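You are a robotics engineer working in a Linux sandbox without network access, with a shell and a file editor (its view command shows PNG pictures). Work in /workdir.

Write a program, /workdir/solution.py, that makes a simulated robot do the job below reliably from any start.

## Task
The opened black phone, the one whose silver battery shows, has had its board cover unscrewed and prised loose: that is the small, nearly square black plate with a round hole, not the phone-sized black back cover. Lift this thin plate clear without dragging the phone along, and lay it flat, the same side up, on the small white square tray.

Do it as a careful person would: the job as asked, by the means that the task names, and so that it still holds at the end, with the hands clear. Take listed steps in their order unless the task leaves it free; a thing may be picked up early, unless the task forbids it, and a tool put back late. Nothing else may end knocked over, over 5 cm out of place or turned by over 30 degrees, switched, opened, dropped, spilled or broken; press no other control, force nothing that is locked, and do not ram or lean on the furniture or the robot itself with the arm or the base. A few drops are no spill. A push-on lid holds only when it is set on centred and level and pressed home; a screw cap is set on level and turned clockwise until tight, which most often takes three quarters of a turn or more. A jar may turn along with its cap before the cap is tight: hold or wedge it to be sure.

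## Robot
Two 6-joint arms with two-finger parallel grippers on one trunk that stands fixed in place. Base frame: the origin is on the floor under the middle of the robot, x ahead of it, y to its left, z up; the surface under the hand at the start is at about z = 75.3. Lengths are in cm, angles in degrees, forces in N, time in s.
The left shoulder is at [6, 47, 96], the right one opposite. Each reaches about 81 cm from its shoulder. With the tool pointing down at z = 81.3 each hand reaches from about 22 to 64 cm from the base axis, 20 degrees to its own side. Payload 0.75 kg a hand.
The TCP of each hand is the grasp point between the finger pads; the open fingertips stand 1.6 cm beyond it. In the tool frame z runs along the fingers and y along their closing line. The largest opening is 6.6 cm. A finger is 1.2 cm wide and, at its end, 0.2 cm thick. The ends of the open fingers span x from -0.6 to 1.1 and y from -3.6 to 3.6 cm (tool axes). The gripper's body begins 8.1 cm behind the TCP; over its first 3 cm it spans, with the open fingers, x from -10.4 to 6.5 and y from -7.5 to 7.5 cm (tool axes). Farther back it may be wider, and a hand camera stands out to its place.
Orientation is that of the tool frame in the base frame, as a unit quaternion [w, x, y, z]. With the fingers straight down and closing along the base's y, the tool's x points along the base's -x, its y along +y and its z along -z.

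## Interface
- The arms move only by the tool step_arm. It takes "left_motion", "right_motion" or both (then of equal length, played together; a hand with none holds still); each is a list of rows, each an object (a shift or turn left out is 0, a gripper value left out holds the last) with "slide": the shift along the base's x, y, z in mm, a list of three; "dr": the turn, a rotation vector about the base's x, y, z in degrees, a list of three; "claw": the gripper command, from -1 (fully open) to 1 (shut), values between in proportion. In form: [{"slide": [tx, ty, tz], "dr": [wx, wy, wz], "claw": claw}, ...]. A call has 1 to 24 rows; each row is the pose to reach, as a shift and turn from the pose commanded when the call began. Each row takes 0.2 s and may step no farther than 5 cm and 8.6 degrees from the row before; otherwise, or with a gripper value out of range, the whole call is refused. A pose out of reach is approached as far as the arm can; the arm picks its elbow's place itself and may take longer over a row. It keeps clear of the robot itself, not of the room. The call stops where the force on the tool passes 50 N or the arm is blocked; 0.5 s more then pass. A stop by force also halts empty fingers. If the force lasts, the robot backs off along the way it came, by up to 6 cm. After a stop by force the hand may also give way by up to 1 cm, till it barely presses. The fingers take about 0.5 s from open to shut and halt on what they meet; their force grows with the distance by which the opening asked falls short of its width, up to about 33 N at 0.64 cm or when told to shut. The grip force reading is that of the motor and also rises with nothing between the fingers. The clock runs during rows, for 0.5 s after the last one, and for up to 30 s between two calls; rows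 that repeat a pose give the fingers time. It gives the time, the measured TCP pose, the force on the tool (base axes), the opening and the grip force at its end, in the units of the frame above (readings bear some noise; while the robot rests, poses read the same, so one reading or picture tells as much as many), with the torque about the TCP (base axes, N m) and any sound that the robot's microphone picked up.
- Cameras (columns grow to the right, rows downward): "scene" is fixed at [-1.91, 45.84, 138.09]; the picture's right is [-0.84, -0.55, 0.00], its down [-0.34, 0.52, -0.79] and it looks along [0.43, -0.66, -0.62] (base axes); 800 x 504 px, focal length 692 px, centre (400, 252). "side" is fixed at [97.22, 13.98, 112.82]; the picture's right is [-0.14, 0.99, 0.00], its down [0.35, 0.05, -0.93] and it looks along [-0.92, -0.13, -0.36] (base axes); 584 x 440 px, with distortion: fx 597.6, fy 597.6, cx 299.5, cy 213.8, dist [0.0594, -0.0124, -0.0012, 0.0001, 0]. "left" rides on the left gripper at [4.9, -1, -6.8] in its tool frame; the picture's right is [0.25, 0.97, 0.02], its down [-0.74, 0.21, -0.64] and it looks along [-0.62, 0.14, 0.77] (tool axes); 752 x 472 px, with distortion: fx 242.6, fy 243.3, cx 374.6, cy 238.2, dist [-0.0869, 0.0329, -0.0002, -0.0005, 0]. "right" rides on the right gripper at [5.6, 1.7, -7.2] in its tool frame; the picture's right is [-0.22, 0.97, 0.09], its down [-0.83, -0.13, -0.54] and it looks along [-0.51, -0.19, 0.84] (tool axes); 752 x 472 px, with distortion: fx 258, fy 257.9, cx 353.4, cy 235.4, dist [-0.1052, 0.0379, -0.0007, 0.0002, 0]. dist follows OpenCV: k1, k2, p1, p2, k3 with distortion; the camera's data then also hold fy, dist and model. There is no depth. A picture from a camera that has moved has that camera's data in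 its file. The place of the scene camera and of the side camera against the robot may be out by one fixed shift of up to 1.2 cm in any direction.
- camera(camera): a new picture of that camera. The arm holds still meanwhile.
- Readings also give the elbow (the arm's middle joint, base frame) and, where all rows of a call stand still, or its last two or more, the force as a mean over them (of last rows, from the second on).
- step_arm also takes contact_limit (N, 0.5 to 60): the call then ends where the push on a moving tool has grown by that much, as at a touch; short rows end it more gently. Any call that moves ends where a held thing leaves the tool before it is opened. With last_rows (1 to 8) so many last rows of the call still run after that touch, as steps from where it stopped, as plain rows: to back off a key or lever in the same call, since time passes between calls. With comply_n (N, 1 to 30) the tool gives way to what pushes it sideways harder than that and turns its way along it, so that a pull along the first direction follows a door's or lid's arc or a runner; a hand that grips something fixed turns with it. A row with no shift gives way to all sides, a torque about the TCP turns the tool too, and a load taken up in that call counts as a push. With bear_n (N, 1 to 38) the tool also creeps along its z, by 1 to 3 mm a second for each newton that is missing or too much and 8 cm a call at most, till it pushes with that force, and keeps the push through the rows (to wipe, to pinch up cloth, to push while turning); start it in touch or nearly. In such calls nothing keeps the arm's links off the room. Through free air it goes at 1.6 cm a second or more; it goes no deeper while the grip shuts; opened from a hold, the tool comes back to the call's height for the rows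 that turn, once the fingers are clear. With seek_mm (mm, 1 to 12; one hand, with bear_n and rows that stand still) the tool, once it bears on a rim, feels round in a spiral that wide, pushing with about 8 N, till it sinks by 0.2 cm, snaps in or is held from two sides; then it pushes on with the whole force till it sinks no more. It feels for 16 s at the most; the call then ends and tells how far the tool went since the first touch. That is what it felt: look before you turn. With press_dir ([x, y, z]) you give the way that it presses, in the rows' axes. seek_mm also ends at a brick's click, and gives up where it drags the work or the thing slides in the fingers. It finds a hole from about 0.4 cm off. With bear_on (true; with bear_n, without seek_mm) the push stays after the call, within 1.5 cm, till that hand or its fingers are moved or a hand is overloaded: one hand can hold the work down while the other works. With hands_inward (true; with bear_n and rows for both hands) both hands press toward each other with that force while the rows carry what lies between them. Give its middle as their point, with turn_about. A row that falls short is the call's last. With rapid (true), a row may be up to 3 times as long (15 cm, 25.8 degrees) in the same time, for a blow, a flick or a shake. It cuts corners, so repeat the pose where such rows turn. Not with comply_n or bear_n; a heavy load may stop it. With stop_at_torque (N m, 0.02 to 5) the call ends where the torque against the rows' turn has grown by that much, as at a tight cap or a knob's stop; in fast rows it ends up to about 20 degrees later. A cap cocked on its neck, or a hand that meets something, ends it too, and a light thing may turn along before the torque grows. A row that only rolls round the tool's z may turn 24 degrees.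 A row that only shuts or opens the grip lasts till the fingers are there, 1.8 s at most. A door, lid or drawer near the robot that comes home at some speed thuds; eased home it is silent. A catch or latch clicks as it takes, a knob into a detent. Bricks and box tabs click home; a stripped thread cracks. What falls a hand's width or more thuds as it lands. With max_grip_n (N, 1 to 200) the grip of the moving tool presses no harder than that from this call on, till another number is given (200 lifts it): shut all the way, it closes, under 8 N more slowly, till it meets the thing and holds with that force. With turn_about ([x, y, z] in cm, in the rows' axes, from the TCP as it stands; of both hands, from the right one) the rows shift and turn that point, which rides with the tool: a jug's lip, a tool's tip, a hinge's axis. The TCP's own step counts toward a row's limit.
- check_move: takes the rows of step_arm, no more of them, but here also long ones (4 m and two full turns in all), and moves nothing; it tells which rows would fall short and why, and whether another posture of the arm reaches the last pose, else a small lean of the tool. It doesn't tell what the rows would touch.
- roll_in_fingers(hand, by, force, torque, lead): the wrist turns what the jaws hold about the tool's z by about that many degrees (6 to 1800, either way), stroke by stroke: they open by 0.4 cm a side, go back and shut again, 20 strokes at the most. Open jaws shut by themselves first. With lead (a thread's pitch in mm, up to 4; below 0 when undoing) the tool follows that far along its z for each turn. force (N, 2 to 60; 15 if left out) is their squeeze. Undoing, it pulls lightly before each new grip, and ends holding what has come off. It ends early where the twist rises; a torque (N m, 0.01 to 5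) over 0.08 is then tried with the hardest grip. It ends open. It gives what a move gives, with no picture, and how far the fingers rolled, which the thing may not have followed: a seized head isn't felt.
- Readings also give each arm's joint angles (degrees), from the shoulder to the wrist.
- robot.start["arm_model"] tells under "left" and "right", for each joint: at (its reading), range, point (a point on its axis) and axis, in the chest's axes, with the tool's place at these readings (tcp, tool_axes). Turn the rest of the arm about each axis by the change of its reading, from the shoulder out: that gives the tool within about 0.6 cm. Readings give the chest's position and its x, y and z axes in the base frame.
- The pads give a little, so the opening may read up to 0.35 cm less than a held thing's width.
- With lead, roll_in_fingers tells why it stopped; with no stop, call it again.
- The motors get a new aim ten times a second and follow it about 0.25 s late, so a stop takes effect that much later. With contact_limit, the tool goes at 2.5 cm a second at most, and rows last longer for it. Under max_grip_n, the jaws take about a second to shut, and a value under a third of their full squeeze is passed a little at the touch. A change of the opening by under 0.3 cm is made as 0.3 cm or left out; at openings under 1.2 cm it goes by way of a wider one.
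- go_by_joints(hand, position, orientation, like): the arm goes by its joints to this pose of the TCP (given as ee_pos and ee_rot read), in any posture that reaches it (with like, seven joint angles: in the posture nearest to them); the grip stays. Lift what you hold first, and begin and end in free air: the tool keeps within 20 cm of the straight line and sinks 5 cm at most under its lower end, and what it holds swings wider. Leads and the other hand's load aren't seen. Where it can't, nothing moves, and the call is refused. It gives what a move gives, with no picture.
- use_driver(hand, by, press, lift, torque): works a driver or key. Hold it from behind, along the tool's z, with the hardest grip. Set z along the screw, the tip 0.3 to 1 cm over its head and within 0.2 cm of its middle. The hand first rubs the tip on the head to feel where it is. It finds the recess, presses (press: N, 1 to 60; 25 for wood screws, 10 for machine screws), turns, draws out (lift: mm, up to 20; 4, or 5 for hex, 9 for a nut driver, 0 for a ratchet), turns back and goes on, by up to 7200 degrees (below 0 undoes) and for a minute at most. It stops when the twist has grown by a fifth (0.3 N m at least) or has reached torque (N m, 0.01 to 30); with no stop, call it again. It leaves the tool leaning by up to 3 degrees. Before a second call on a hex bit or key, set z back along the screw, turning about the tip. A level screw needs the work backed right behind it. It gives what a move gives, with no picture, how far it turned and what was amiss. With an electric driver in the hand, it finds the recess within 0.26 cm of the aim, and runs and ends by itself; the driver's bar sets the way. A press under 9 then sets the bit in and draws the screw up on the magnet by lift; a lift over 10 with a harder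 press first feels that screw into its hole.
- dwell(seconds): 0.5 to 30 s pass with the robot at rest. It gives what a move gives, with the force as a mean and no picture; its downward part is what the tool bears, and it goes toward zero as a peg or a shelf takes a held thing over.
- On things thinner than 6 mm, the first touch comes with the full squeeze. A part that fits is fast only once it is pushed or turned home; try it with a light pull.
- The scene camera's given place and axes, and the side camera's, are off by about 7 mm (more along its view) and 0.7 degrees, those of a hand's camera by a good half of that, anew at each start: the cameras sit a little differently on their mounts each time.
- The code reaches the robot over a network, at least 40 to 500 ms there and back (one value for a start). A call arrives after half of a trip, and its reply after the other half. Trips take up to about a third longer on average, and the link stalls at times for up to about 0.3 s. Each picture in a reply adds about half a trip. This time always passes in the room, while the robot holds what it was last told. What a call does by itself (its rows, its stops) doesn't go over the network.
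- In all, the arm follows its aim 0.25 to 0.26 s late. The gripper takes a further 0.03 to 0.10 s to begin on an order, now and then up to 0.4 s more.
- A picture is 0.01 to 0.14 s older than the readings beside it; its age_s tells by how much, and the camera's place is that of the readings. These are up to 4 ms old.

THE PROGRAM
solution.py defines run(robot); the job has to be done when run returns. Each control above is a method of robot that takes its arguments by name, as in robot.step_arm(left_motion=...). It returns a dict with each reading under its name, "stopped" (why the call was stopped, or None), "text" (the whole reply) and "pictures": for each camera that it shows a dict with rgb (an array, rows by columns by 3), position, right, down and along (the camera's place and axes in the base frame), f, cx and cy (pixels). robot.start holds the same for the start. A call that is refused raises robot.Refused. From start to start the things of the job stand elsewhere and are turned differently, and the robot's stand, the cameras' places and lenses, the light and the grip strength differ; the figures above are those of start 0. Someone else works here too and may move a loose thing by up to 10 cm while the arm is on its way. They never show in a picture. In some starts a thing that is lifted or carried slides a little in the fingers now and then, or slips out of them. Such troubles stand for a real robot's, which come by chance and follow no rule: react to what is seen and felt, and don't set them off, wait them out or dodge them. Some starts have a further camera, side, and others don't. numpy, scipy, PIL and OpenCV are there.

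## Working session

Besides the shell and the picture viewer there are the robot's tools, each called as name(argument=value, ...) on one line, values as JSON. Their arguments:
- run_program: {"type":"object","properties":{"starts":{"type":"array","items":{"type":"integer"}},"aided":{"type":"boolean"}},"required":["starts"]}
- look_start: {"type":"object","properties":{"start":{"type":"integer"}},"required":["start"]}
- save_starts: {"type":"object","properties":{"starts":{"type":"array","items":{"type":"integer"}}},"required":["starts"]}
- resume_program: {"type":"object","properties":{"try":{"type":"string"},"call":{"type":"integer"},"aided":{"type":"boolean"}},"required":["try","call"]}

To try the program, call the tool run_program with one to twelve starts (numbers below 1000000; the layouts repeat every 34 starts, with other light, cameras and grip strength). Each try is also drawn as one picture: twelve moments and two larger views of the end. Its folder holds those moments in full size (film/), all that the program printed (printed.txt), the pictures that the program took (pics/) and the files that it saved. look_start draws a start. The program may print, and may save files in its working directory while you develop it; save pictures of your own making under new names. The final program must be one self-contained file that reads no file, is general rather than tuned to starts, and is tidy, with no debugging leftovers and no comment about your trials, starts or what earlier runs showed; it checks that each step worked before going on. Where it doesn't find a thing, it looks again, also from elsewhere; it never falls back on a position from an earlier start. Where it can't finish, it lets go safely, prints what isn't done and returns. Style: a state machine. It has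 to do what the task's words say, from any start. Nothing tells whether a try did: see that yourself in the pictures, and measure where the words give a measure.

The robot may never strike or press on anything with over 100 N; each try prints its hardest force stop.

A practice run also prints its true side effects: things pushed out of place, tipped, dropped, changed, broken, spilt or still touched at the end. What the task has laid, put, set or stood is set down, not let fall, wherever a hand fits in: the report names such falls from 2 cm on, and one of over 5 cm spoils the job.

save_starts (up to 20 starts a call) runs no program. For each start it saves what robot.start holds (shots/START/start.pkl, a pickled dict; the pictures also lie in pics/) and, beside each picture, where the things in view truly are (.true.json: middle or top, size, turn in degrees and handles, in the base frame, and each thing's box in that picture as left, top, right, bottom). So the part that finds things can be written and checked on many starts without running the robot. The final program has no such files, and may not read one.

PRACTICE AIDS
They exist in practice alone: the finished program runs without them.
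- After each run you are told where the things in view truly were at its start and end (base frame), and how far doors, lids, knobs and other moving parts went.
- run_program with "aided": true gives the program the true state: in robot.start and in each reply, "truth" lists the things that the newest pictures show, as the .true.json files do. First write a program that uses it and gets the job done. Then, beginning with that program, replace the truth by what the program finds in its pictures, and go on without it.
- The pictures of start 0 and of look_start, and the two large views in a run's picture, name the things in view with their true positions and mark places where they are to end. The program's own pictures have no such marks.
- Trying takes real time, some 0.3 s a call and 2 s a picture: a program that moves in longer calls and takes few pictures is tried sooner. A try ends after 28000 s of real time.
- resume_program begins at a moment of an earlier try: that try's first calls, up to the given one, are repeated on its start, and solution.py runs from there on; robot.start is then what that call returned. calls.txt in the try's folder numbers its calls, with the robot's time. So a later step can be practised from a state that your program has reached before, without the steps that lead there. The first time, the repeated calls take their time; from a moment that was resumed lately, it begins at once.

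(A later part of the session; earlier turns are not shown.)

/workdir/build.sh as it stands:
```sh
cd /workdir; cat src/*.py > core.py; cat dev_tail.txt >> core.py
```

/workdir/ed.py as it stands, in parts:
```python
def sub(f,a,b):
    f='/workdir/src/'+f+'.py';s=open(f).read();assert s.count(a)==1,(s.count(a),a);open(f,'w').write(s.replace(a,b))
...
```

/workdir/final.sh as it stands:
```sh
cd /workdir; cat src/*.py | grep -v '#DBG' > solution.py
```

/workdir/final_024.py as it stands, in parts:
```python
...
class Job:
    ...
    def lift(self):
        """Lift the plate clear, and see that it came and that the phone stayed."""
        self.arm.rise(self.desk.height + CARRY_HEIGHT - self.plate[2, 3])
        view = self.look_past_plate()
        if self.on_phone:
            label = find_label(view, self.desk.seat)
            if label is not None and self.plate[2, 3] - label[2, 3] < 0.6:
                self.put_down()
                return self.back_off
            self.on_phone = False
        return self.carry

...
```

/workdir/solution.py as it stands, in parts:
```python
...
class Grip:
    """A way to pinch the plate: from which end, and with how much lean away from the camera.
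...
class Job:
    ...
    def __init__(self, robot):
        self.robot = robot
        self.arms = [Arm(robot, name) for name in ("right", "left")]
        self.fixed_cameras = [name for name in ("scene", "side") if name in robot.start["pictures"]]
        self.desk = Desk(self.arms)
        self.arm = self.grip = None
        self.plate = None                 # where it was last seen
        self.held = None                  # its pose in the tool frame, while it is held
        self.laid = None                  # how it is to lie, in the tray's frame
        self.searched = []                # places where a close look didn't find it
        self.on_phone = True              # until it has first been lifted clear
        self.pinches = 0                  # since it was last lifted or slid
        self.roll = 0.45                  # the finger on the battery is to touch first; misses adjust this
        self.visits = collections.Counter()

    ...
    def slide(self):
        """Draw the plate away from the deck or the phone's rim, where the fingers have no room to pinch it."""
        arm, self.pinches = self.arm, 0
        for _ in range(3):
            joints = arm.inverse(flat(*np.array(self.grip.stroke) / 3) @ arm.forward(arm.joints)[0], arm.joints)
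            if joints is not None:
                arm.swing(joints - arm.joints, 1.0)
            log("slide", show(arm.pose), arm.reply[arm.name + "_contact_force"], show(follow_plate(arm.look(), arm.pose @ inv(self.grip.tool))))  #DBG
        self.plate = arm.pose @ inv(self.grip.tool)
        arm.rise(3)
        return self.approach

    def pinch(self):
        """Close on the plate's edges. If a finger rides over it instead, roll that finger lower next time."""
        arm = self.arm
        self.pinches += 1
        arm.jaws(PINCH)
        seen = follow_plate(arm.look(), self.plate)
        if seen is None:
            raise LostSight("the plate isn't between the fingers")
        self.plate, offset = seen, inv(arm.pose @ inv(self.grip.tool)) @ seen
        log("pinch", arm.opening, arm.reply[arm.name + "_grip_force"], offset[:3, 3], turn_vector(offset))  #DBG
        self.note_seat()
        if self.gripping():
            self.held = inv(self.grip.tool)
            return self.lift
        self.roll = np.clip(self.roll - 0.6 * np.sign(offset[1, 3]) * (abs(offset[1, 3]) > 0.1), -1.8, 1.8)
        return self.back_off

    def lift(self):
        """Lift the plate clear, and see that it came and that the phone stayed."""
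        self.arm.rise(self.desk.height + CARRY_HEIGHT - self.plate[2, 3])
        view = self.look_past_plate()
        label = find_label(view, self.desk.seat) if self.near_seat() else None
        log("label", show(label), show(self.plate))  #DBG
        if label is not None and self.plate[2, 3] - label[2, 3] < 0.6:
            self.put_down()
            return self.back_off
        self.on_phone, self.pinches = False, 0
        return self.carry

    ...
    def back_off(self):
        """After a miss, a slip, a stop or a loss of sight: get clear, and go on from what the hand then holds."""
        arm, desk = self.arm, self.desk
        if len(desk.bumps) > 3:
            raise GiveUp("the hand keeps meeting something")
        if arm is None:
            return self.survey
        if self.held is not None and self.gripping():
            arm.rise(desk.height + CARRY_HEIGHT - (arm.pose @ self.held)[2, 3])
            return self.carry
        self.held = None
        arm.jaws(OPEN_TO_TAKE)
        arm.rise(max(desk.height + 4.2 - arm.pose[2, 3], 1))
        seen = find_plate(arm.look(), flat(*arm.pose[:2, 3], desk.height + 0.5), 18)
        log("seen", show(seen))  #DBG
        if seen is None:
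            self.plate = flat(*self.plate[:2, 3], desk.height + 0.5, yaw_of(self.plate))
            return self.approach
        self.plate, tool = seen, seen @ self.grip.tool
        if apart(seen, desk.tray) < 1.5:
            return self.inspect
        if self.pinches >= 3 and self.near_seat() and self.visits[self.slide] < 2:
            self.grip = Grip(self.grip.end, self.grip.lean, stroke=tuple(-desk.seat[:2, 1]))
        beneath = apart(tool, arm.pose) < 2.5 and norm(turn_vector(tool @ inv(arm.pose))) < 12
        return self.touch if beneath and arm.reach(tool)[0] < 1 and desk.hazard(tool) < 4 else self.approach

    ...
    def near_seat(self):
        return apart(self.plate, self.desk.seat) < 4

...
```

```bash
cd /workdir && cat src/a_head.py src/d_arm.py src/e_plan.py; cat ed.py
```

```text
"""Lift the loose board cover off the opened phone and lay it on the white tray.

The plate is pinched across its short side with the very ends of the fingers.
The arm's readings are too coarse for that, so every fine move is steered by the
hand camera, which sees fingertips, plate, battery and tray in the same picture.
The hand leans about its closing line as far as the arm's reach demands.

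Lengths are in cm and angles in degrees. A pose is a 4 x 4 matrix.
"""
import collections
import contextlib
import itertools

import cv2
import numpy as np
from numpy.linalg import inv, norm
from scipy.ndimage import map_coordinates, maximum_filter
from scipy.optimize import least_squares
from scipy.spatial.transform import Rotation

UP = np.array([0.0, 0.0, 1.0])
DESK_GUESS = 75.3                 # only where the search begins; the cameras measure the height
PLATE_SIZE = (6.72, 5.25)
PLATE_THICKNESS = 0.12
LABEL_SIZE = (5.2, 6.05)          # the silver face of the battery
LABEL_BESIDE_PLATE = (-0.5, -6.19)
PHONE_SIZE = (7.6, 15.6)
PHONE_BESIDE_PLATE = (-0.5, -4.3)
TRAY_SIZE = (7.8, 8.9)
RIDGE_HEIGHT = 0.2                # of the four low ridges on the tray
SEAT_HEIGHT = 0.85                # of the plate on the phone, over the desk
CLUTTER_HEIGHT = 10.0             # of what may stand at the back of the desk
WORKSPACE_MIDDLE = (42, 0)
WORKSPACE = (32, 100)             # half sizes of the searched part of the desk

# What shows on the plate's upper face, in the plate's frame (the battery lies toward -y):
# x, y, z, half size, and shapes (x offset, y offset, width, height or None if round, brightness).
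SCREW_HOLE = [(0, 0, 0.38, None, 0.45), (0, 0, 0.22, None, 0.1)]
MARKS = [
    (-0.12, -1.36, 0.02, 0.8, [(0, 0, 1.27, None, 1), (-0.66, 0, 0.2, 0.45, 1),
                               (0.03, 0, 0.52, 0.48, 0.25), (0.03, -0.07, 0.48, 0.32, 0.85)]),
    (-2.075, -1.24, 0.04, 0.33, [(0, 0, 0.41, 0.32, 0.9)]),
    (-1.515, -1.515, 0.04, 0.48, [(0, 0, 0.35, 0.76, 0.65)]),
    (-2.18, 2.23, 0.02, 0.36, [(x, 0, 0.15, 0.41, 0.8) for x in (-0.12, 0.12)]),
    (1.91, 2.23, 0.02, 0.45, [(x, 0, 0.15, 0.41, 0.8) for x in (-0.25, 0, 0.25)]),
    (0.275, 1.57, 0.0, 0.25, [(0, 0, 0.2, None, 0.7)]),
    (0.76, -2.215, 0.0, 0.3, [(0, 0.09, 0.15, 0.17, 0.5), (0, -0.07, 0.3, 0.17, 0.5)]),
    (-2.06, 0.77, 0.055, 0.48, [(0, 0, 0.82, None, 0.1), (0, 0, 0.6, None, 0.38)]),
    (-2.06, -0.32, 0.055, 0.38, [(0, 0, 0.62, None, 0.1), (0, 0, 0.47, None, 0.42)]),
    (-2.80, 2.265, 0.0, 0.28, SCREW_HOLE),
    (0.37, 2.265, 0.0, 0.28, SCREW_HOLE),
    (2.755, 2.265, 0.0, 0.28, SCREW_HOLE),
    (2.76, 0.43, 0.0, 0.28, SCREW_HOLE),
    (2.96, -2.30, 0.0, 0.28, SCREW_HOLE),
    (0.18, -2.30, 0.0, 0.28, SCREW_HOLE),
    (-2.99, -2.30, 0.0, 0.28, SCREW_HOLE),
    (-3.0, 0.43, 0.0, 0.28, SCREW_HOLE),
]
RING = np.array(MARKS[0][:2])
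BLACK = 0.22
LIKELY_PLATE, SURE_PLATE = 0.75, 0.9   # ratings of a sighting
LIKELY_TRAY, SURE_TRAY = 0.72, 0.92

TIP_X = (0.88, -0.18)             # the corners of a fingertip, in the tool frame
TIP_Z = 1.6
# The outer corners of the hand's body, in the tool frame.
HAND = [(x, side * y, z) for side in (-1, 1) for x, y, z in
        [(-8.7, 2.2, -10), (-10.4, 2.2, -12.2), (-2.7, 7.5, -8.1), (2.7, 7.5, -8.1), (-3, 5, -5), (6.5, 3, -6.5)]]
DECK_FRONT, DECK_TOP = 17.5, 84.6  # the slab that the arms stand on
REACH = 58.7                      # from shoulder to wrist, with the elbow still bent
# Joint angles run: base, shoulder, elbow, forearm, wrist, hand.
SHOULDER = np.eye(6)[1]
PARKED = np.array([0, -17, 110, 0, 87, 0])

OPEN_TO_TAKE, PINCH, OPEN_TO_LEAVE, OPEN_TO_SLIDE = 5.75, 4.7, 5.7, 3.5   # openings of the jaws
RECESS = 2.74                     # where a fingertip fits between the plate and the phone's rim
PINCH_FORCE = 10
CARRY_HEIGHT = 2.6                # over the desk
HOVER = 0.6                       # the height at which a landing is lined up
MAX_VISITS = 20                   # to any one state


# ---------------------------------------------------------------- the arms

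class Blocked(Exception):
    """A move was cut short."""


class Arm:
    """One arm: its kinematics, its camera, its latest readings and its moves.

    Friction makes the shoulder stand still for several degrees of command whenever it
    reverses, while the other joints follow at once. So moves are made by joints, and
    the shoulder alone takes the hand into and out of touch.
    """

    JOINTS = [0, 1, 3, 4, 5, 6]

    def __init__(self, robot, name):
        self.robot, self.name = robot, name
        model = robot.start["arm_model"][name]
        chest = frame(np.transpose(robot.start["chest axes"]), robot.start["chest position"])
        self.home = np.array(model["at"])[self.JOINTS]
        self.limits = np.array(model["range"])[self.JOINTS]
        self.pivots = apply(chest, model["point"])[self.JOINTS]
        self.axes = unit(np.array(model["axis"])[self.JOINTS] @ chest[:3, :3].T)
        self.mirror = np.sign(self.axes[0, 2])
        self.home_pose = chest @ frame(np.transpose(model["tool_axes"]), model["tcp"])
        self.shoulder, self.wrist = self.pivots[1], apply(inv(self.home_pose), self.pivots[4])
        self.full_opening = robot.start[name + "_grip_width"]
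        self.skew = np.eye(4)             # how the hand is truly turned against its reading
        self.rising = None                # whether the shoulder last turned upward, if that is known
        self.strain = 0.0                 # how far it has been told to go on down without following
        self.read(robot.start)
        self.finger_pictures = [robot.start["pictures"][name]]
        self.mount = self.eye = inv(self.pose) @ View(self.finger_pictures[0]).pose
        self.calibrated = False

    def read(self, reply):
        w, *xyz = reply[self.name + "_ee_rot"]
        self.pose = frame(Rotation.from_quat([*xyz, w]).as_matrix(), reply[self.name + "_ee_pos"]) @ self.skew
        self.joints = np.array(reply[self.name + "_joint angles"])[self.JOINTS]
        self.opening = reply[self.name + "_grip_width"]
        self.reply = reply  #DBG

    def look(self):
        return View(take_picture(self.robot, self.name), self.pose @ self.eye)

    def look_and_calibrate(self):
        """Look, and place the camera against the fingers that it shows. The jaws must be fully open."""
        self.finger_pictures = self.finger_pictures[-2:] + [take_picture(self.robot, self.name)]
        offset = fit_fingers([View(picture, self.mount) for picture in self.finger_pictures], self.full_opening)
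        log("fingers", *fit_fingers.info)  #DBG
        if offset is not None:
            self.eye, self.calibrated = inv(offset) @ self.mount, True
        return View(self.finger_pictures[-1], self.pose @ self.eye)

    def level_by(self, seen):
        """Correct the hand's tilt by a thing just seen that lies flat; gives that thing's corrected pose."""
        righting = Rotation.align_vectors([UP], [seen[:3, 2]])[0].as_rotvec(degrees=True)
        before, change = self.pose, frame(turn(righting @ self.pose[:3, :3]))
        self.skew, self.pose = self.skew @ change, self.pose @ change
        return self.pose @ inv(before) @ seen

    def forward(self, joints, held=np.eye(4)):
        """The pose of the tool, or of a frame that rides with it, and its Jacobian per degree."""
        chain, axes, pivots = np.eye(4), [], []
        for rotation, axis, pivot in zip(turn(self.axes * (joints - self.home)[:, None]), self.axes, self.pivots):
            axes.append(chain[:3, :3] @ axis)
            pivots.append(apply(chain, pivot))
            chain = chain @ frame(rotation, pivot - rotation @ pivot)
        pose = chain @ self.home_pose @ self.skew @ held
        return pose, np.vstack([np.radians(np.cross(axes, pose[:3, 3] - np.array(pivots))).T, np.transpose(axes)])

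    def inverse(self, pose, joints):
        """The joint angles for this pose that lie nearest to the given ones, or None."""
        weight = np.array([1, 1, 1, 0.35, 0.35, 0.35])
        for _ in range(60):
            reached, jacobian = self.forward(joints)
            error = weight * np.r_[pose[:3, 3] - reached[:3, 3], turn_vector(pose @ inv(reached))]
            if norm(error) < 0.02:
                return joints
            step = np.linalg.lstsq(np.vstack([weight[:, None] * jacobian, 0.012 * np.eye(6)]),
                                   np.r_[error, np.zeros(6)], rcond=None)[0]
            joints = joints + step * min(1, 20 / abs(step).max())
        return None

    def stretch(self, pose):
        """From the shoulder to the wrist, with the tool at this pose."""
        return apply(pose @ inv(self.skew), self.wrist) - self.shoulder

    def drawn_in(self, pose):
        """The pose shifted level toward the shoulder, if need be, so that the elbow stays bent."""
        x, y, z = self.stretch(pose)
        share = min(np.sqrt(REACH ** 2 - z ** 2) / np.hypot(x, y) - 1, 0)
        return flat(share * x, share * y) @ pose

    def reach(self, pose):
        """By about how many cm this pose lies beyond easy reach, and its joint angles (or None).

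        A stretched elbow, a straight wrist, a joint near its limit and the deck near the hand all count.
        """
        stretch, corners = self.stretch(pose), apply(pose, HAND)
        off_deck = np.maximum(corners[:, 0] - DECK_FRONT, corners[:, 2] - DECK_TOP).min()
        excess = max(norm(stretch) - REACH, np.interp(off_deck, (0, 0.5, 3, 5), (2, 0.6, 0, -2)))
        if excess > 1.3:
            return excess, None
        seed = np.array([self.mirror * np.degrees(np.arctan2(stretch[1], stretch[0])), 35, 80, 0, 50, 0])
        seed[5] = self.mirror * yaw_of(inv(self.forward(seed)[0]) @ pose)
        joints = self.inverse(pose, seed)
        if joints is None:
            return np.inf, None
        joints, margin = wrap(joints), np.array([5, 2, 5, 5, 5, 10])
        room = np.ptp(self.limits, axis=1) / 2 - abs(joints - self.limits.mean(1))
        return max(excess, (15 - joints[4]) / 5, *(1 - room / margin) / 0.7), joints

    def posture(self, pose):
        """The joint angles for this pose, or None if it is out of reach."""
        excess, joints = self.reach(pose)
        return joints if excess < 1.3 else None

    def play(self, rows, **options):
        reply = self.robot.step_arm(**{self.name + "_motion": rows}, **options)
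        self.read(reply)
        if norm(reply[self.name + "_contact_force"]) > 18: log("force", reply[self.name + "_contact_force"], self.pose[2, 3])  #DBG
        if reply["stopped"]:
            self.rising = None
            raise Blocked(reply["stopped"])

    def jaws(self, opening):
        claw = float(np.clip(1 - 2 * opening / self.full_opening, -1, 1))
        self.play([{"claw": claw}] * 6, max_grip_n=PINCH_FORCE)

    def swing(self, change, pace=2.0):
        """Turn the joints evenly by these angles, `pace` degrees a row, and let the arm settle."""
        count, shoulder = int(norm(change) / pace) + 1, self.joints[1]
        poses = [self.forward(self.joints + change * min(row / count, 1))[0] for row in range(count + 2)]
        for first in range(0, count, 23):
            origin = poses[first]
            self.play([{"slide": (10 * (pose[:3, 3] - origin[:3, 3])).tolist(),
                        "dr": turn_vector(pose @ inv(origin)).tolist()} for pose in poses[first + 1:first + 24]])
        if change[1]:
            stalled = self.rising is False and change[1] > 0 and self.joints[1] - shoulder < 0.4 * change[1]
            self.strain = stalled * (self.strain + shoulder + change[1] - self.joints[1])
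            if self.strain * self.lever() > 2:
                raise Blocked("the hand bears on something")

    def lever(self):
        """How far a degree of the shoulder lowers the hand."""
        return -self.forward(self.joints)[1][2, 1]

    def sink(self, depth):
        self.swing(SHOULDER * depth / self.lever(), 0.7)

    def wind(self, rising):
        """Take up the shoulder's slack, upward or downward, until the hand just begins to move."""
        way, height, shoulder = (1 if rising else -1), self.pose[2, 3], self.joints[1]
        t0 = self.reply["clock"]  #DBG
        for step in [] if self.rising == rising else [1.0] + [0.5] * 14:
            self.swing(-way * step * SHOULDER, 1.1)
            if way * (self.pose[2, 3] - height) > (0.2 if way * (shoulder - self.joints[1]) > 0.15 else 0.8):
                break
        if self.rising != rising: log("wind", rising, round(self.reply["clock"] - t0, 1), self.pose[2, 3] - height)  #DBG
        self.rising = rising

    def rise(self, height):
        """Raise the hand by the shoulder alone until it has truly moved by about this much."""
        goal = self.pose[2, 3] + height
        self.wind(True)
        for _ in range(10):
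            if self.pose[2, 3] < goal - 0.3:
                self.sink(min(0.8 * (self.pose[2, 3] - goal), -0.5))

    def go(self, joints, pace=2.5):
        """Go to these joint angles without sagging or riding up on the way."""
        if abs(joints[1] - self.joints[1]) > 0.6:
            self.wind(joints[1] < self.joints[1])
        change = joints - self.joints
        change[1] *= self.rising == (change[1] < 0)
        self.swing(change, pace)

    def correction(self, held, target):
        """How to bring a frame that rides with the tool onto a target near it.

        Gives its height over the target, the error (shift and turn, in its own axes) that would be left
        after coming down by the shoulder alone, and the joint changes that leave none. Roll and the
        place along the closing line count most; the elbow is spared where they allow.
        """
        offset = inv(self.pose @ held) @ target
        error = np.r_[offset[:3, 3], turn_vector(offset)]
        pose, jacobian = self.forward(self.joints, held)
        jacobian = np.kron(np.eye(2), pose[:3, :3].T) @ jacobian
        weight = 1 / np.array([0.2, 0.03, 0.03, 0.1, 1.0, 0.4])
        change = np.linalg.lstsq(np.vstack([weight[:, None] * jacobian, np.diag([0, 0, 0.5, 0.2, 0.2, 0.2])]),
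                                 np.r_[weight * error, np.zeros(6)], rcond=None)[0]
        return -error[2], error - jacobian[:, 1] * error[2] / jacobian[2, 1], change

    def land(self, held, locate, tolerance, press):
        """Steer by the camera until a frame on the tool rests on its target; gives the error left.

        The hand is corrected just over the target until it would land within the tolerance. Then the
        shoulder alone takes it down, and on by `press` cm (less with a short lever) after the touch.
        """
        gap, pressed, sinking, step = np.inf, 0, False, 0.35
        for attempt in range(40):
            self.wind(False)
            before, (gap, miss, change) = gap, self.correction(held, locate())
            log("land" if sinking else "hover", gap, miss[[0, 1, 3, 4, 5]], self.reply[self.name + "_contact_force"][2])  #DBG
            pressed = pressed + step if sinking and before - gap < 0.08 else 0
            if pressed >= (press * min(self.lever(), 1) ** 2 if gap < 0.25 else 1.0):
                return miss
            on_course = np.all(abs(miss) < np.array(tolerance) * max(1 + 0.5 * sinking, attempt / 12))
            sinking = (on_course and gap < HOVER + 0.4) or (sinking and gap < 0.25)
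            room = change[1] * self.lever()
            if sinking:
                self.sink(step)
            elif room < 0.15:
                self.rise(HOVER + 0.6 - room)
            else:
                change[1] = 0.8 * max(room - HOVER, 0) / self.lever()
                self.swing(change, 1.0)
        raise Blocked("the hand doesn't settle")

    def lower(self):
        """Lower the hand where it is until the readings show it at rest."""
        with contextlib.suppress(Blocked):
            self.wind(False)
            for _ in range(30):
                self.sink(0.4)
                if self.strain * self.lever() > 0.45:
                    break

    def park(self):
        """Fold the arm away in front of its shoulder."""
        if self.pose[2, 3] < DESK_GUESS + 12:
            self.rise(DESK_GUESS + 14 - self.pose[2, 3])
        if norm(PARKED - self.joints) > 10:
            self.go(PARKED)


def take_picture(robot, camera):
    return robot.camera(camera=camera)["pictures"][camera]


# ---------------------------------------------------------------- planning

class Grip:
    """A way to pinch the plate: from which end, and with how much lean away from the camera.

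    With a stroke (x, y), the fingertips instead rest on its face, to slide it that far over the desk.
    """

    def __init__(self, end, lean, stroke=None):
        self.end, self.lean, self.stroke = end, lean, stroke
        self.opening, depth = (OPEN_TO_SLIDE, 0) if stroke else (OPEN_TO_TAKE, PLATE_THICKNESS)
        rotation = turn(UP * end) @ np.diag([1.0, -1, -1]) @ turn((0, lean, 0))
        lowest = (np.interp(lean, (-6, 6), TIP_X), 0, TIP_Z)
        self.tool = frame(rotation, -rotation @ lowest - depth * UP)   # in the plate's frame

    def lookout(self, arm, plate):
        """Joint angles from which the hand's camera has a plate at this pose in plain view, or None."""
        for lean in (25, 12, 0):
            joints = arm.posture(plate @ Grip(self.end, max(self.lean, lean)).tool @ flat(2.5, 0, -10))
            if joints is not None:
                return joints
        return None


Laying = collections.namedtuple("Laying", "cost plate on_tray")


def awkwardness(excess):
    """The cost of working near the edge of easy reach, where the arm is hard to steer."""
    return np.interp(excess, (-2, -1, 0, 1), (0, 0.7, 3, 16))


class Desk:
    """What is known of the desk, and the plans that follow from it."""

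    def __init__(self, arms):
        self.arms = arms
        self.height = DESK_GUESS
        self.tray = None
        self.seat = None                  # where the plate lies or lay on the phone
        self.bumps = []                   # tool poses in which the hand met something
        self.rests = 0                    # how often the plate was laid down on the way

    def hazard(self, tool):
        """The cost of reaching low over the back of the desk, where other things stand, or of a bump again."""
        corners = apply(tool, HAND)
        behind = corners[:, 0] - max(self.seat[0, 3] + 8, self.tray[0, 3] + 1)
        aside = norm((corners - apply(tool, (0, 0, TIP_Z)))[:, :2], axis=1) - 7.5
        depth = np.min([behind, aside, 2 * (self.height + CLUTTER_HEIGHT - corners[:, 2])], axis=0).max()
        again = sum(apart(tool, bump) < 5 and norm(turn_vector(tool @ inv(bump))) < 25 for bump in self.bumps)
        return 4 * max(depth, 0) + 10 * again

    def passage(self, arm, start, end):
        """The cost of carrying between two postures: turning, and stretching or reaching over things midway."""
        first, last = arm.forward(start)[0], arm.forward(end)[0]
        twist = arm.forward((start + end) / 2)[1][5] @ (end - start)
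        twist += wrap(yaw_of(last @ inv(first)) - twist)
        worst = 0
        for share in (0.3, 0.5, 0.7):
            x, y, _ = first[:3, 3] + share * (last - first)[:3, 3]
            tool = flat(x, y, self.height + CARRY_HEIGHT + TIP_Z, share * twist) @ frame(first[:3, :3])
            worst = max(worst, self.hazard(tool) + 2 * max(norm(arm.stretch(tool)) - REACH, 0))
        return abs(twist / 100) ** 3 + worst

    def layings(self):
        """The ways in which the plate may be laid down.

        On the tray it is to span the low ridges, best square to them: down between them the fingers
        would have no room to open. For a new grip it may first lie on the bare desk between phone and
        tray, turned so that the arm on the tray's side takes it easily.
        """
        for skew, end in itertools.product((0, 20, -20, 40, -40, 60, -60), (0, 180)):
            plate = self.tray @ flat(0, 0, RIDGE_HEIGHT + PLATE_THICKNESS, skew + end)
            yield Laying((skew != 0) + abs(skew) / 40, plate, True)
        tray = self.tray[:3, 3]
        shoulder = min((arm.shoulder for arm in self.arms), key=lambda point: norm(point - tray))
        for distance, along in itertools.product(range(11, 30, 3), (0, 4, 8)):
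            way = apply(self.seat, (0, -along, 0)) - tray
            place = tray + distance * unit(way)
            if self.rests < 2 and distance < norm(way) and abs(apply(inv(self.seat), place)[0]) > 8.5:
                bearing = np.degrees(np.arctan2(shoulder[1] - place[1], shoulder[0] - place[0]))
                for skew, end in itertools.product((35, -35, 60, -60, 90), (0, 180)):
                    cost = 4 + 20 * self.rests + distance / 5 + along / 8 + abs(skew) / 35
                    yield Laying(cost, flat(*place[:2], self.height + PLATE_THICKNESS, bearing + skew + end), False)

    def plan_laying(self, arm, grip, taken, now, limit=np.inf):
        """The best laying that costs less than the limit, or None.

        The joint angles are those at which the plate was taken and those at which it is held now.
        """
        best = None
        for cost, plate, on_tray in self.layings():
            if cost < limit:
                excess, there = arm.reach(plate @ grip.tool)
                if excess < 1:
                    cost += self.hazard(plate @ grip.tool) + self.passage(arm, taken, there) + norm(there - now) / 60
                    cost += awkwardness(excess)
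                    if cost < limit:
                        limit, best = cost, Laying(cost, plate, on_tray)
        return best

    def plan_taking(self, plate, favourite):
        """The arm and grip that serve best for both taking and laying, or None."""
        best, limit = None, np.inf
        for lean, arm, end in itertools.product(range(0, 46, 3), self.arms, (0, 180)):
            grip = Grip(end, lean)
            cost = (lean / 15) ** 2 + 3 * ((arm, end) != favourite) + self.hazard(plate @ grip.tool)
            if cost < limit:
                excess, joints = arm.reach(plate @ grip.tool)
                if excess < 0.7 and grip.lookout(arm, plate) is not None:
                    cost += awkwardness(excess)
                    laying = self.plan_laying(arm, grip, joints, joints, limit - cost)
                    if laying:
                        best, limit = (arm, grip), cost + laying.cost
        return best

    def plan_sliding(self, plate, favourite):
        """The arm and grip that slide the plate away from the deck, clear of phone and tray, or None."""
        def crowding(stroke):
            path = plate[:3, 3] + np.outer((0.4, 0.7, 1), (*stroke, 0))
            beside = abs(apply(inv(self.seat), path)[:, :2] - PHONE_BESIDE_PLATE) - np.array(PHONE_SIZE) / 2
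            room = np.minimum(norm(np.maximum(beside, 0), axis=1), norm(path - self.tray[:3, 3], axis=1) - 5)
            return 2 * max(4 - room.min(), 0) - stroke[0]

        stroke = min([(7, 0), (6.3, 3), (6.3, -3), (4.5, 5.4), (4.5, -5.4)], key=crowding)
        best, limit = None, np.inf
        for lean, arm, end in itertools.product(range(0, 46, 9), self.arms, range(0, 360, 15)):
            grip = Grip(end, lean, stroke)
            excess = max(arm.reach(shift @ plate @ grip.tool)[0] for shift in (np.eye(4), flat(*stroke)))
            cost = (lean / 15) ** 2 + 3 * ((arm, end) != favourite) + awkwardness(excess)
            cost += self.hazard(flat(*stroke) @ plate @ grip.tool)
            if excess < 0.7 and cost < limit and grip.lookout(arm, plate) is not None:
                best, limit = (arm, grip), cost
        return best
def sub(f,a,b):
    f='/workdir/src/'+f+'.py';s=open(f).read();assert s.count(a)==1,(s.count(a),a);open(f,'w').write(s.replace(a,b))
def between(f,a,b,new):
    f='/workdir/src/'+f+'.py';s=open(f).read();i=s.index(a);j=s.index(b,i+1);open(f,'w').write(s[:i]+new+s[j:])
```

```bash
cd /workdir && cat > e.py <<'EOF'
from ed import *
sub('f_job','        self.pinches = 0                  # since it was last lifted or slid\n','')
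sub('f_job','''        """Draw the plate away from the deck or the phone's rim, where the fingers have no room to pinch it."""
        arm, self.pinches = self.arm, 0
''','''        """Draw the plate away from the deck, beside which the hand has no room to pinch it."""
        arm = self.arm
''')
sub('f_job','        self.pinches += 1\n','')
sub('f_job','self.on_phone, self.pinches = False, 0','self.on_phone = False')
sub('f_job','''        if self.pinches >= 3 and self.near_seat() and self.visits[self.slide] < 2:
            self.grip = Grip(self.grip.end, self.grip.lean, stroke=tuple(-desk.seat[:2, 1]))
''','')
EOF
python e.py && sh build.sh && sh final.sh && awk 'length>120' solution.py; grep -n "log(\|show(\|\.info\|DBG\|open(\|\.reply" solution.py; python -c "import solution" && wc -l solution.py && (python -m pyflakes solution.py 2>/dev/null || true); diff final_024.py solution.py
```

```text
1213 solution.py
857c857
<     Where the plate has come to lie too near the robot for a pinch, touch leads there by way of slide.
---
>     Where the plate has come to lie so that it can't be pinched, touch leads there by way of slide.
871c871
<         self.on_phone = True
---
>         self.on_phone = True              # until it has first been lifted clear
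940,941c940
<             arm.park()
<             return self.survey
---
>             return self.reconsider
956,957c955,956
<         if self.visits[self.reconsider] > 3:
<             raise GiveUp("the arms don't reach from the board cover to the tray")
---
>         if self.visits[self.reconsider] > 4:
>             raise GiveUp("it isn't found face up in a place from which the arms can take it to the tray")
962a962
>         by_rim = self.near_seat() and not self.grip.stroke
969c969
<             return self.plate @ frame(turn((self.roll, 0, 0)), (0, self.on_phone * (RECESS - arm.opening / 2), 0))
---
>             return self.plate @ frame(turn((self.roll, 0, 0)), (0, by_rim * (RECESS - arm.opening / 2), 0))
978c978
<         astride = abs(miss[1]) < (0.11 if self.on_phone else 0.2)
---
>         astride = abs(miss[1]) < (0.11 if by_rim else 0.2)
982c982
<         """Draw the plate, which lies too near the deck for any grip, out into the open."""
---
>         """Draw the plate away from the deck, beside which the hand has no room to pinch it."""
1011,1016c1011,1015
<         if self.on_phone:
<             label = find_label(view, self.desk.seat)
<             if label is not None and self.plate[2, 3] - label[2, 3] < 0.6:
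<                 self.put_down()
<                 return self.back_off
<             self.on_phone = False
---
>         label = find_label(view, self.desk.seat) if self.near_seat() else None
>         if label is not None and self.plate[2, 3] - label[2, 3] < 0.6:
>             self.put_down()
>             return self.back_off
>         self.on_phone = False
1169a1169,1171
> 
>     def near_seat(self):
>         return apart(self.plate, self.desk.seat) < 4
```

```bash
cd /workdir && cat src/b_vision.py src/c_find.py
```

```text
# ---------------------------------------------------------------- geometry

def frame(rotation=np.eye(3), origin=(0, 0, 0)):
    pose = np.eye(4)
    pose[:3, :3], pose[:3, 3] = rotation, origin
    return pose


def turn(vector):
    return Rotation.from_rotvec(vector, degrees=True).as_matrix()


def turn_vector(rotation):
    return Rotation.from_matrix(rotation[:3, :3]).as_rotvec(degrees=True)


def flat(x, y, z=0.0, yaw=0.0):
    return frame(turn(UP * yaw), (x, y, z))


def apply(pose, points):
    return np.asarray(points, float) @ pose[:3, :3].T + pose[:3, 3]


def unit(vectors):
    return vectors / norm(vectors, axis=-1, keepdims=True)


def yaw_of(pose):
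    return np.degrees(np.arctan2(pose[1, 0], pose[0, 0]))


def tilt_of(pose):
    return np.degrees(np.arccos(np.clip(pose[2, 2], -1, 1)))


def apart(one, other):
    return norm((one - other)[:2, 3])


def wrap(angle, period=360.0):
    return (angle + period / 2) % period - period / 2


def grid(half_x, half_y, per_cm):
    """Points of the plane z = 0, rows along y and columns along x."""
    nx, ny = round(half_x * per_cm), round(half_y * per_cm)
    x, y = np.meshgrid(np.arange(-nx, nx + 1), np.arange(-ny, ny + 1))
    return np.stack([x, y, 0 * x], -1) / per_cm


# ---------------------------------------------------------------- vision

def blur(image, sigma):
    return cv2.GaussianBlur(np.float32(image), (0, 0), sigma)


def sample(image, pixels):
    """The image at these (column, row) places; NaN outside it."""
    return map_coordinates(image, [pixels[..., 1], pixels[..., 0]], order=1, cval=np.nan)


def peaks(score, spacing, count):
    """(row, column) of the highest local maxima."""
    spots = np.argwhere((score == maximum_filter(score, spacing)) & (score > 0))
    return spots[np.argsort(-score[tuple(spots.T)])[:count]]


class View:
    """One picture and its camera, which stands at `pose` or else where the picture says."""

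    def __init__(self, picture, pose=None):
        self.grey = np.float32(picture["rgb"]).mean(2)
        axes = Rotation.from_matrix(np.transpose([picture["right"], picture["down"], picture["along"]]))
        self.pose = frame(axes.as_matrix(), picture["position"]) if pose is None else pose
        self.focal = np.array([picture["f"], picture.get("fy", picture["f"])])
        self.centre = np.array([picture["cx"], picture["cy"]]) - 0.5
        self.distortion = picture.get("dist", (0, 0, 0, 0, 0))

    def pixels(self, points):
        seen = apply(inv(self.pose), points)
        depth = np.maximum(seen[..., 2], 1e-3)
        x, y = seen[..., 0] / depth, seen[..., 1] / depth
        k1, k2, p1, p2, k3 = self.distortion
        r2 = x * x + y * y
        radial = 1 + r2 * (k1 + r2 * (k2 + r2 * k3))
        bent = np.stack([x * radial + 2 * p1 * x * y + p2 * (r2 + 2 * x * x),
                         y * radial + p1 * (r2 + 2 * y * y) + 2 * p2 * x * y], -1)
        in_lens = r2 < 2 * np.sum((self.centre / self.focal) ** 2)
        return np.where(in_lens[..., None], bent * self.focal + self.centre, -99.0)

    def pixels_per_cm(self, point):
        return self.focal[0] / max(apply(inv(self.pose), point)[2], 3.0)

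    def hide(self, polygon):
        """Mark what lies within these pixels as unseen."""
        cv2.fillPoly(self.grey, [np.int32(np.rint(polygon))], np.nan)

    def top_view(self, plane, half_x, half_y, per_cm):
        """The picture redrawn as seen square on to a plane; NaN where it shows nothing."""
        shrink = self.pixels_per_cm(plane[:3, 3]) / per_cm
        smooth = blur(self.grey, np.clip(0.4 * shrink, 0.3, 2.0))
        return sample(smooth, self.pixels(apply(plane, grid(half_x, half_y, per_cm))))


def draw_plate(points, on_phone=False):
    """How bright the plate, and the battery beside it, are at points of the plate's frame."""
    shapes = [(x + dx, y + dy, *rest) for x, y, _, _, parts in MARKS for dx, dy, *rest in parts]
    if on_phone:
        shapes.append((*LABEL_BESIDE_PLATE, *LABEL_SIZE, 1))
    image = np.full(points.shape[:-1], BLACK, np.float32)
    pixel = points[0, 1, 0] - points[0, 0, 0]
    for x, y, width, height, brightness in shapes:
        dx, dy = abs(points[..., 0] - x), abs(points[..., 1] - y)
        inside = width / 2 - np.hypot(dx, dy) if height is None else np.minimum(width / 2 - dx, height / 2 - dy)
        image += np.clip(0.5 + inside / pixel, 0, 1) * (brightness - image)
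    return image


def search_plate(view, plane, reach, on_phone):
    """Rough poses of the plate within reach of the plane's origin, as (score, pose, scale), best first."""
    per_cm, reach = 8, np.broadcast_to(reach, 2)
    top = view.top_view(plane, *reach, per_cm)
    filled = np.nan_to_num(top, nan=255.0)
    radius = norm(grid(1.2, 1.2, per_cm), axis=-1)
    ring, around = [cv2.filter2D(filled, -1, np.float32(mask / mask.sum()))
                    for mask in (radius < 0.55, (radius > 0.85) & (radius < 1.2))]
    points = grid(3.1, 3.9, per_cm) + (0, -1.5, 0) if on_phone else grid(3.1, 2.45, per_cm)
    pattern = blur(draw_plate(points, on_phone), 1.5)[::2, ::2].ravel()
    offsets = (points[::2, ::2, :2] - RING).reshape(-1, 2)
    candidates = list(itertools.product(range(0, 360, 5), (0.9, 1.0, 1.1)))
    spread = np.array([offsets @ turn(UP * yaw)[:2, :2].T * size * per_cm for yaw, size in candidates])
    smooth, found = blur(top, 1.1), []
    for row, column in peaks((ring - 1.4 * around) / (ring + 30), 9, 25):
        seen = sample(smooth, spread + (column, row))
        shown = np.isfinite(seen)
        count = shown.sum(1, keepdims=True) + 1e-6
        a, b = [(v - (v * shown).sum(1, keepdims=True) / count) * shown for v in (np.nan_to_num(seen), pattern)]
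        score = (a * b).sum(1) / (norm(a, axis=1) * norm(b, axis=1) + 1e-6) * (shown.mean(1) > 0.9)
        yaw, size = candidates[score.argmax()]
        pose = plane @ flat(*np.array([column, row]) / per_cm - reach, 0, yaw)
        found.append((score.max(), pose @ flat(*-RING), size))
    return sorted(found, key=lambda item: -item[0])


def solve_pose(pose, misfit, slack=4.0):
    """The pose near `pose` with the least pixel misfit that is level to within about `slack` degrees."""
    def moved(change):
        return pose @ frame(turn(10 * change[3:]), change[:3])

    def residuals(change):
        candidate = moved(change)
        error = misfit(candidate).ravel()
        softened = np.sign(error) * np.sqrt(np.log1p((error / 0.4) ** 2))
        return np.r_[softened, np.degrees(np.cross(candidate[:3, 2], UP)) / slack, change[:3] / (5, 5, 1)]

    return moved(least_squares(residuals, np.zeros(6), max_nfev=40).x)


def fit_plate(view, pose):
    """The plate's exact pose from the marks on its face, or None if too few of them match."""
    per_cm, half = 30, 4.5
    drawing = draw_plate(grid(half, half, per_cm))
    for play in (15, 7, 4):
        sharpness = view.pixels_per_cm(pose[:3, 3])
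        pattern = blur(drawing, 0.9 * per_cm / sharpness)
        top = np.nan_to_num(view.top_view(pose, half, half, per_cm))
        marks, seen = [], []
        for x, y, z, size, _ in MARKS:
            column, row, n = round((x + half) * per_cm), round((y + half) * per_cm), round(size * per_cm)
            match = cv2.matchTemplate(
                top[row - n - play:row + n + play + 1, column - n - play:column + n + play + 1],
                pattern[row - n:row + n + 1, column - n:column + n + 1], cv2.TM_CCOEFF_NORMED)
            _, best, _, (i, j) = cv2.minMaxLoc(match)
            if best > 0.6 and 0 < i < 2 * play and 0 < j < 2 * play:
                di, dj = [(c - a) / (2 * (2 * b - a - c) + 1e-9)
                          for a, b, c in (match[j, i - 1:i + 2], match[j - 1:j + 2, i])]
                marks.append((x, y, z))
                seen.append((x + (i + di - play) / per_cm, y + (j + dj - play) / per_cm, 0))
        if len(marks) < 6:
            return None
        seen = view.pixels(apply(pose, seen))
        pose = solve_pose(pose, lambda candidate: view.pixels(apply(candidate, marks)) - seen)
    agreeing = norm(view.pixels(apply(pose, marks)) - seen, axis=1) < 1.2
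    fit_plate.info = (marks, seen, agreeing)  #DBG
    return pose if agreeing.sum() >= 7 else None


def search_rectangle(view, plane, reach, size):
    """Rough poses of a bright, even rectangle on a darker ground, as (score, pose), best first."""
    per_cm, reach = 3, np.broadcast_to(reach, 2) + 6
    top = view.top_view(plane, *reach, per_cm)
    shown, top = np.float32(np.isfinite(top)), np.nan_to_num(top)

    def total(image, mask):
        return cv2.filter2D(image, -1, np.float32(mask / mask.sum()), borderType=cv2.BORDER_CONSTANT)

    points = grid(7.5, 7.5, per_cm)
    yaws, scores = range(0, 180, 9), []
    for yaw in yaws:
        beyond = np.max(abs(points @ turn(UP * yaw))[..., :2] - np.array(size) / 2, axis=-1)
        face, rim, border = beyond < -0.3, (beyond > -0.9) & (beyond < -0.2), (beyond > 0.2) & (beyond < 0.9)
        shares = [total(shown, mask) + 1e-3 for mask in (face, rim, border)]
        mean, inner, outer = [total(top, mask) / share for mask, share in zip((face, rim, border), shares)]
        uneven = np.sqrt(np.maximum(total(top * top, face) / shares[0] - mean * mean, 0))
        scores.append((inner - outer - 0.7 * uneven) / (mean + 40) * np.clip(2 * np.min(shares, 0), 0, 1))
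    best, which = np.max(scores, 0), np.argmax(scores, 0)
    return [(best[row, column], plane @ flat(*np.array([column, row]) / per_cm - reach, 0, yaws[which[row, column]]))
            for row, column in peaks(best, 4 * per_cm, 5)]


def find_edges(view, image, points, outward, play, either_way=False):
    """The sharpest fall in brightness within `play` cm of each point, going outward.

    Gives its pixel, the unit direction of the search in the picture, and the brightness before and after it.
    """
    start = view.pixels(points)
    way = view.pixels(points + 0.01 * outward) - start + 1e-9
    limit = np.clip(norm(way, axis=1) * 100 * play, 2.5, 30)
    way, steps = unit(way), np.arange(-33, 33.01, 0.25)
    profile = sample(image, start[:, None] + steps[:, None] * way[:, None])
    fall = np.nan_to_num(np.roll(profile, 3, 1) - np.roll(profile, -3, 1))
    fall = abs(fall) if either_way else fall
    index = np.where(abs(steps) <= limit[:, None], fall, -1e9).argmax(1)
    rows = np.arange(len(start))
    near = index[:, None] + np.arange(-6, 7)
    weight = np.maximum(fall[rows[:, None], near] - 0.5 * fall[rows, index][:, None], 1e-6)
    offset = (weight * steps[near]).sum(1) / weight.sum(1)
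    before, after = np.nan_to_num([profile[rows, index - 9], profile[rows, index + 9]])
    return start + offset[:, None] * way, before * (after > 0), after * (before > 0)


def across(view, points, along):
    """Unit normals, in the picture, of the lines that run through the points in these directions."""
    way = unit(view.pixels(points + 0.01 * along) - view.pixels(points) + 1e-9)
    return np.stack([way[:, 1], -way[:, 0]], -1)


def fit_rectangle(view, pose, size, plays):
    """The exact pose of a bright rectangle, and for each side the shares that match and that are in view."""
    outward = np.repeat([[1.0, 0, 0], [-1, 0, 0], [0, 1, 0], [0, -1, 0]], 24, axis=0)
    along = np.cross(UP, outward)
    outline = (outward + along * np.tile(np.linspace(-0.86, 0.86, 24), 4)[:, None]) * (*size, 0) / 2
    image = blur(view.grey, 0.6)
    for play in plays:
        points = apply(pose, outline)
        edge, inner, outer = find_edges(view, image, points, outward @ pose[:3, :3].T, play)
        normal = across(view, points, along @ pose[:3, :3].T)
        bright = np.percentile(inner, 85)
        clear = (inner > np.minimum(1.3 * outer + 10, (outer + 255) / 2)) & (inner > 0.55 * bright)
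        if clear.sum() < 20:
            return pose, np.zeros(4), np.ones(4)

        def misfit(candidate):
            return ((view.pixels(apply(candidate, outline)) - edge) * normal).sum(1) * clear

        pose = solve_pose(pose, misfit)
    return pose, (clear & (abs(misfit(pose)) < 0.8)).reshape(4, -1).mean(1), (inner > 0).reshape(4, -1).mean(1)


def finger_outline(opening):
    """Points on the outline of both fingers' ends and its direction there, in the tool frame."""
    points, along = [], []
    for side in (-1, 1):
        near, far = [np.array([x, side * opening / 2, TIP_Z]) for x in TIP_X]
        for corner, way, steps in ((near, far - near, np.linspace(0.2, 0.8, 12)),
                                   (far, (-0.327, 0.084 * side, -1), np.linspace(0.25, 3, 20)),
                                   (near, (0.172, 0.515 * side, -1), np.linspace(0.2, 1.5, 16))):
            points += [corner + step * np.array(way) for step in steps]
            along += [way] * len(steps)
    return np.array(points), unit(np.array(along))


def search_fingers(camera, images, points, normal):
    """The shift, in the tool frame, that best lays the outline of both fingers on edges in the images."""
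    sight = unit((0, 0, TIP_Z) - camera.pose[:3, 3])
    aside = unit(np.cross((0, 1, 0), sight))
    sheet = grid(1.5, 1.5, 20).reshape(-1, 3) @ np.array([aside, np.cross(sight, aside), sight])
    slopes, found = [np.gradient(image) for image in images], []
    for depth in np.arange(-3.6, 3.61, 0.15):
        shifts, score = sheet + depth * sight, 0
        places = np.rint(camera.pixels(points + shifts[:, None])).astype(int)
        columns, rows = np.moveaxis(np.clip(places, 0, np.array(camera.grey.shape[::-1]) - 1), -1, 0)
        for down, right in slopes:
            down, right = down[rows, columns], right[rows, columns]
            step = abs(right * normal[:, 0] + down * normal[:, 1])
            score = score + step / (step + 2 * abs(right * normal[:, 1] - down * normal[:, 0]) + 2)
        score = score.reshape(len(shifts), 2, -1).mean(2).prod(1)
        found.append((score.max(), shifts[score.argmax()]))
    return max(found, key=lambda item: item[0])[1]


def fit_fingers(views, opening):
    """Where the fingers show against where they are read, as a pose in the tool frame, or None.

    The views are of one hand camera, in the tool frame, with the jaws at the same opening.
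    """
    points, along = finger_outline(opening)
    camera, images = views[0], [blur(view.grey, 0.9) for view in views]
    normal = across(camera, points, along)
    shift = search_fingers(camera, images, points[::2], normal[::2])
    rough = points + shift
    sideways = unit(np.cross(along, rough - camera.pose[:3, 3]))
    edge, before, after = map(np.array, zip(*[find_edges(camera, image, rough, sideways, 0.08, True)
                                              for image in images]))
    clear = abs(before - after) > 8

    def offset(change):
        return frame(turn(change[3:]), change[:3])

    def misfit(change):
        return ((camera.pixels(apply(offset(change), points)) - edge) * normal).sum(-1) * clear

    change = least_squares(lambda c: np.r_[misfit(c).ravel(), 2 * c[3:]], np.r_[shift, 0, 0, 0],
                           loss="soft_l1", f_scale=0.4).x
    shown = (clear & (abs(misfit(change)) < 0.8)).any(0).reshape(2, -1).mean(1)
    fit_fingers.info = (change, shown)  #DBG
    return offset(change) if shown.min() > 0.7 else None


def hide_fingers(view, tool, opening):
    points, _ = finger_outline(opening)
    for pixels in view.pixels(apply(tool, points)).reshape(2, -1, 2):
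        far, near = pixels[12:32], pixels[32:]
        view.hide([edge[0] + share * (edge[-1] - edge[0])
                   for edge, share in ((near, 20), (near, -0.2), (far, -0.1), (far, 20))])


def hide_plate(view, plate):
    corners = np.array([(1, 1, 0), (1, -1, 0), (-1, -1, 0), (-1, 1, 0)]) * (*PLATE_SIZE, 0) * 0.51
    view.hide(view.pixels(apply(plate, corners)))


def find_plate(view, plane, reach):
    """The plate's exact pose in a close view, or None."""
    eye = view.pose[:3, 3]
    for on_phone in (False, True):
        for score, pose, size in search_plate(view, plane, reach, on_phone)[:3]:
            if score > 0.55:
                pose = fit_plate(view, frame(pose[:3, :3], eye + (pose[:3, 3] - eye) / size))
                if pose is not None:
                    return pose
    return None


def follow_plate(view, guess):
    """The plate's exact pose, at or near where it is expected, or None."""
    pose = fit_plate(view, guess)
    return find_plate(view, guess, 14) if pose is None else pose


def find_label(view, seat):
    """The pose of the battery's face beside the plate's seat, or None if it isn't there."""
    guess = seat @ flat(*LABEL_BESIDE_PLATE, -PLATE_THICKNESS)
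    pose, matching, shown = fit_rectangle(view, guess, LABEL_SIZE, (0.6, 0.25, 0.1))
    return pose if matching.sum() > max(1.2, 0.6 * shown.sum()) else None


def rate_tray(view, guess, last):
    """How much like the tray the thing near the guess is (0 if unlike), and its exact pose.

    Three of its sides must show, or two that meet if it stands about where it was last seen.
    """
    pose, matching, shown = fit_rectangle(view, guess, TRAY_SIZE, (1.0, 0.4, 0.15))
    sides = (matching > 0.1).reshape(2, 2).sum(1)
    unmoved = apart(pose, last) < 2.5 and abs(wrap(yaw_of(pose) - yaw_of(last), 180)) < 8
    seen, expected = [norm(p[:3, 3] - view.pose[:3, 3]) for p in (pose, guess)]
    wrong_size = abs(seen - expected) / (0.06 * expected + 1.5)
    share = matching.sum() / shown.sum()
    if (sides.min() == 0 or sides.sum() + unmoved < 3 or matching.sum() < 1.2 - 0.3 * unmoved
            or share < 0.72 or wrong_size > 1 or tilt_of(pose) > 9):
        return 0, pose
    return share + 0.05 * (matching.sum() + unmoved) - 0.2 * wrong_size - tilt_of(pose) / 50, pose


def find_tray(view, plane, reach):
    """The rating and pose of the thing most like the tray within about this reach of the plane's origin."""
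    guesses = [plane] + [pose for score, pose in search_rectangle(view, plane, reach, TRAY_SIZE) if score > 0.1]
    return max((rate_tray(view, guess @ flat(0, 0, 0, yaw), plane) for guess in guesses for yaw in (0, 90)),
               key=lambda item: item[0])


def follow_tray(view, last):
    """The tray's pose near its last one, or None. The farther it seems to have moved, the plainer it must show."""
    rating, pose = find_tray(view, last, 14)
    find_tray.info = rating  #DBG
    return pose if rating > np.interp(apart(pose, last), (4, 10, 20), (LIKELY_TRAY, SURE_TRAY, 1)) else None
```

```bash
cd /workdir && cat > e.py <<'EOF'
from ed import *
sub('f_job',"Where the plate has come to lie so that it can't be pinched, touch leads there by way of slide.","Where the plate has come to lie too near the robot for a pinch, touch leads there by way of slide.")
EOF
python e.py && sh build.sh && sh final.sh && awk 'length>120' solution.py; python -c "import solution" && cp solution.py final_031.py && md5sum solution.py
```

```text
7562622244d96ed55a31a5cfd1fd14a6  solution.py
```

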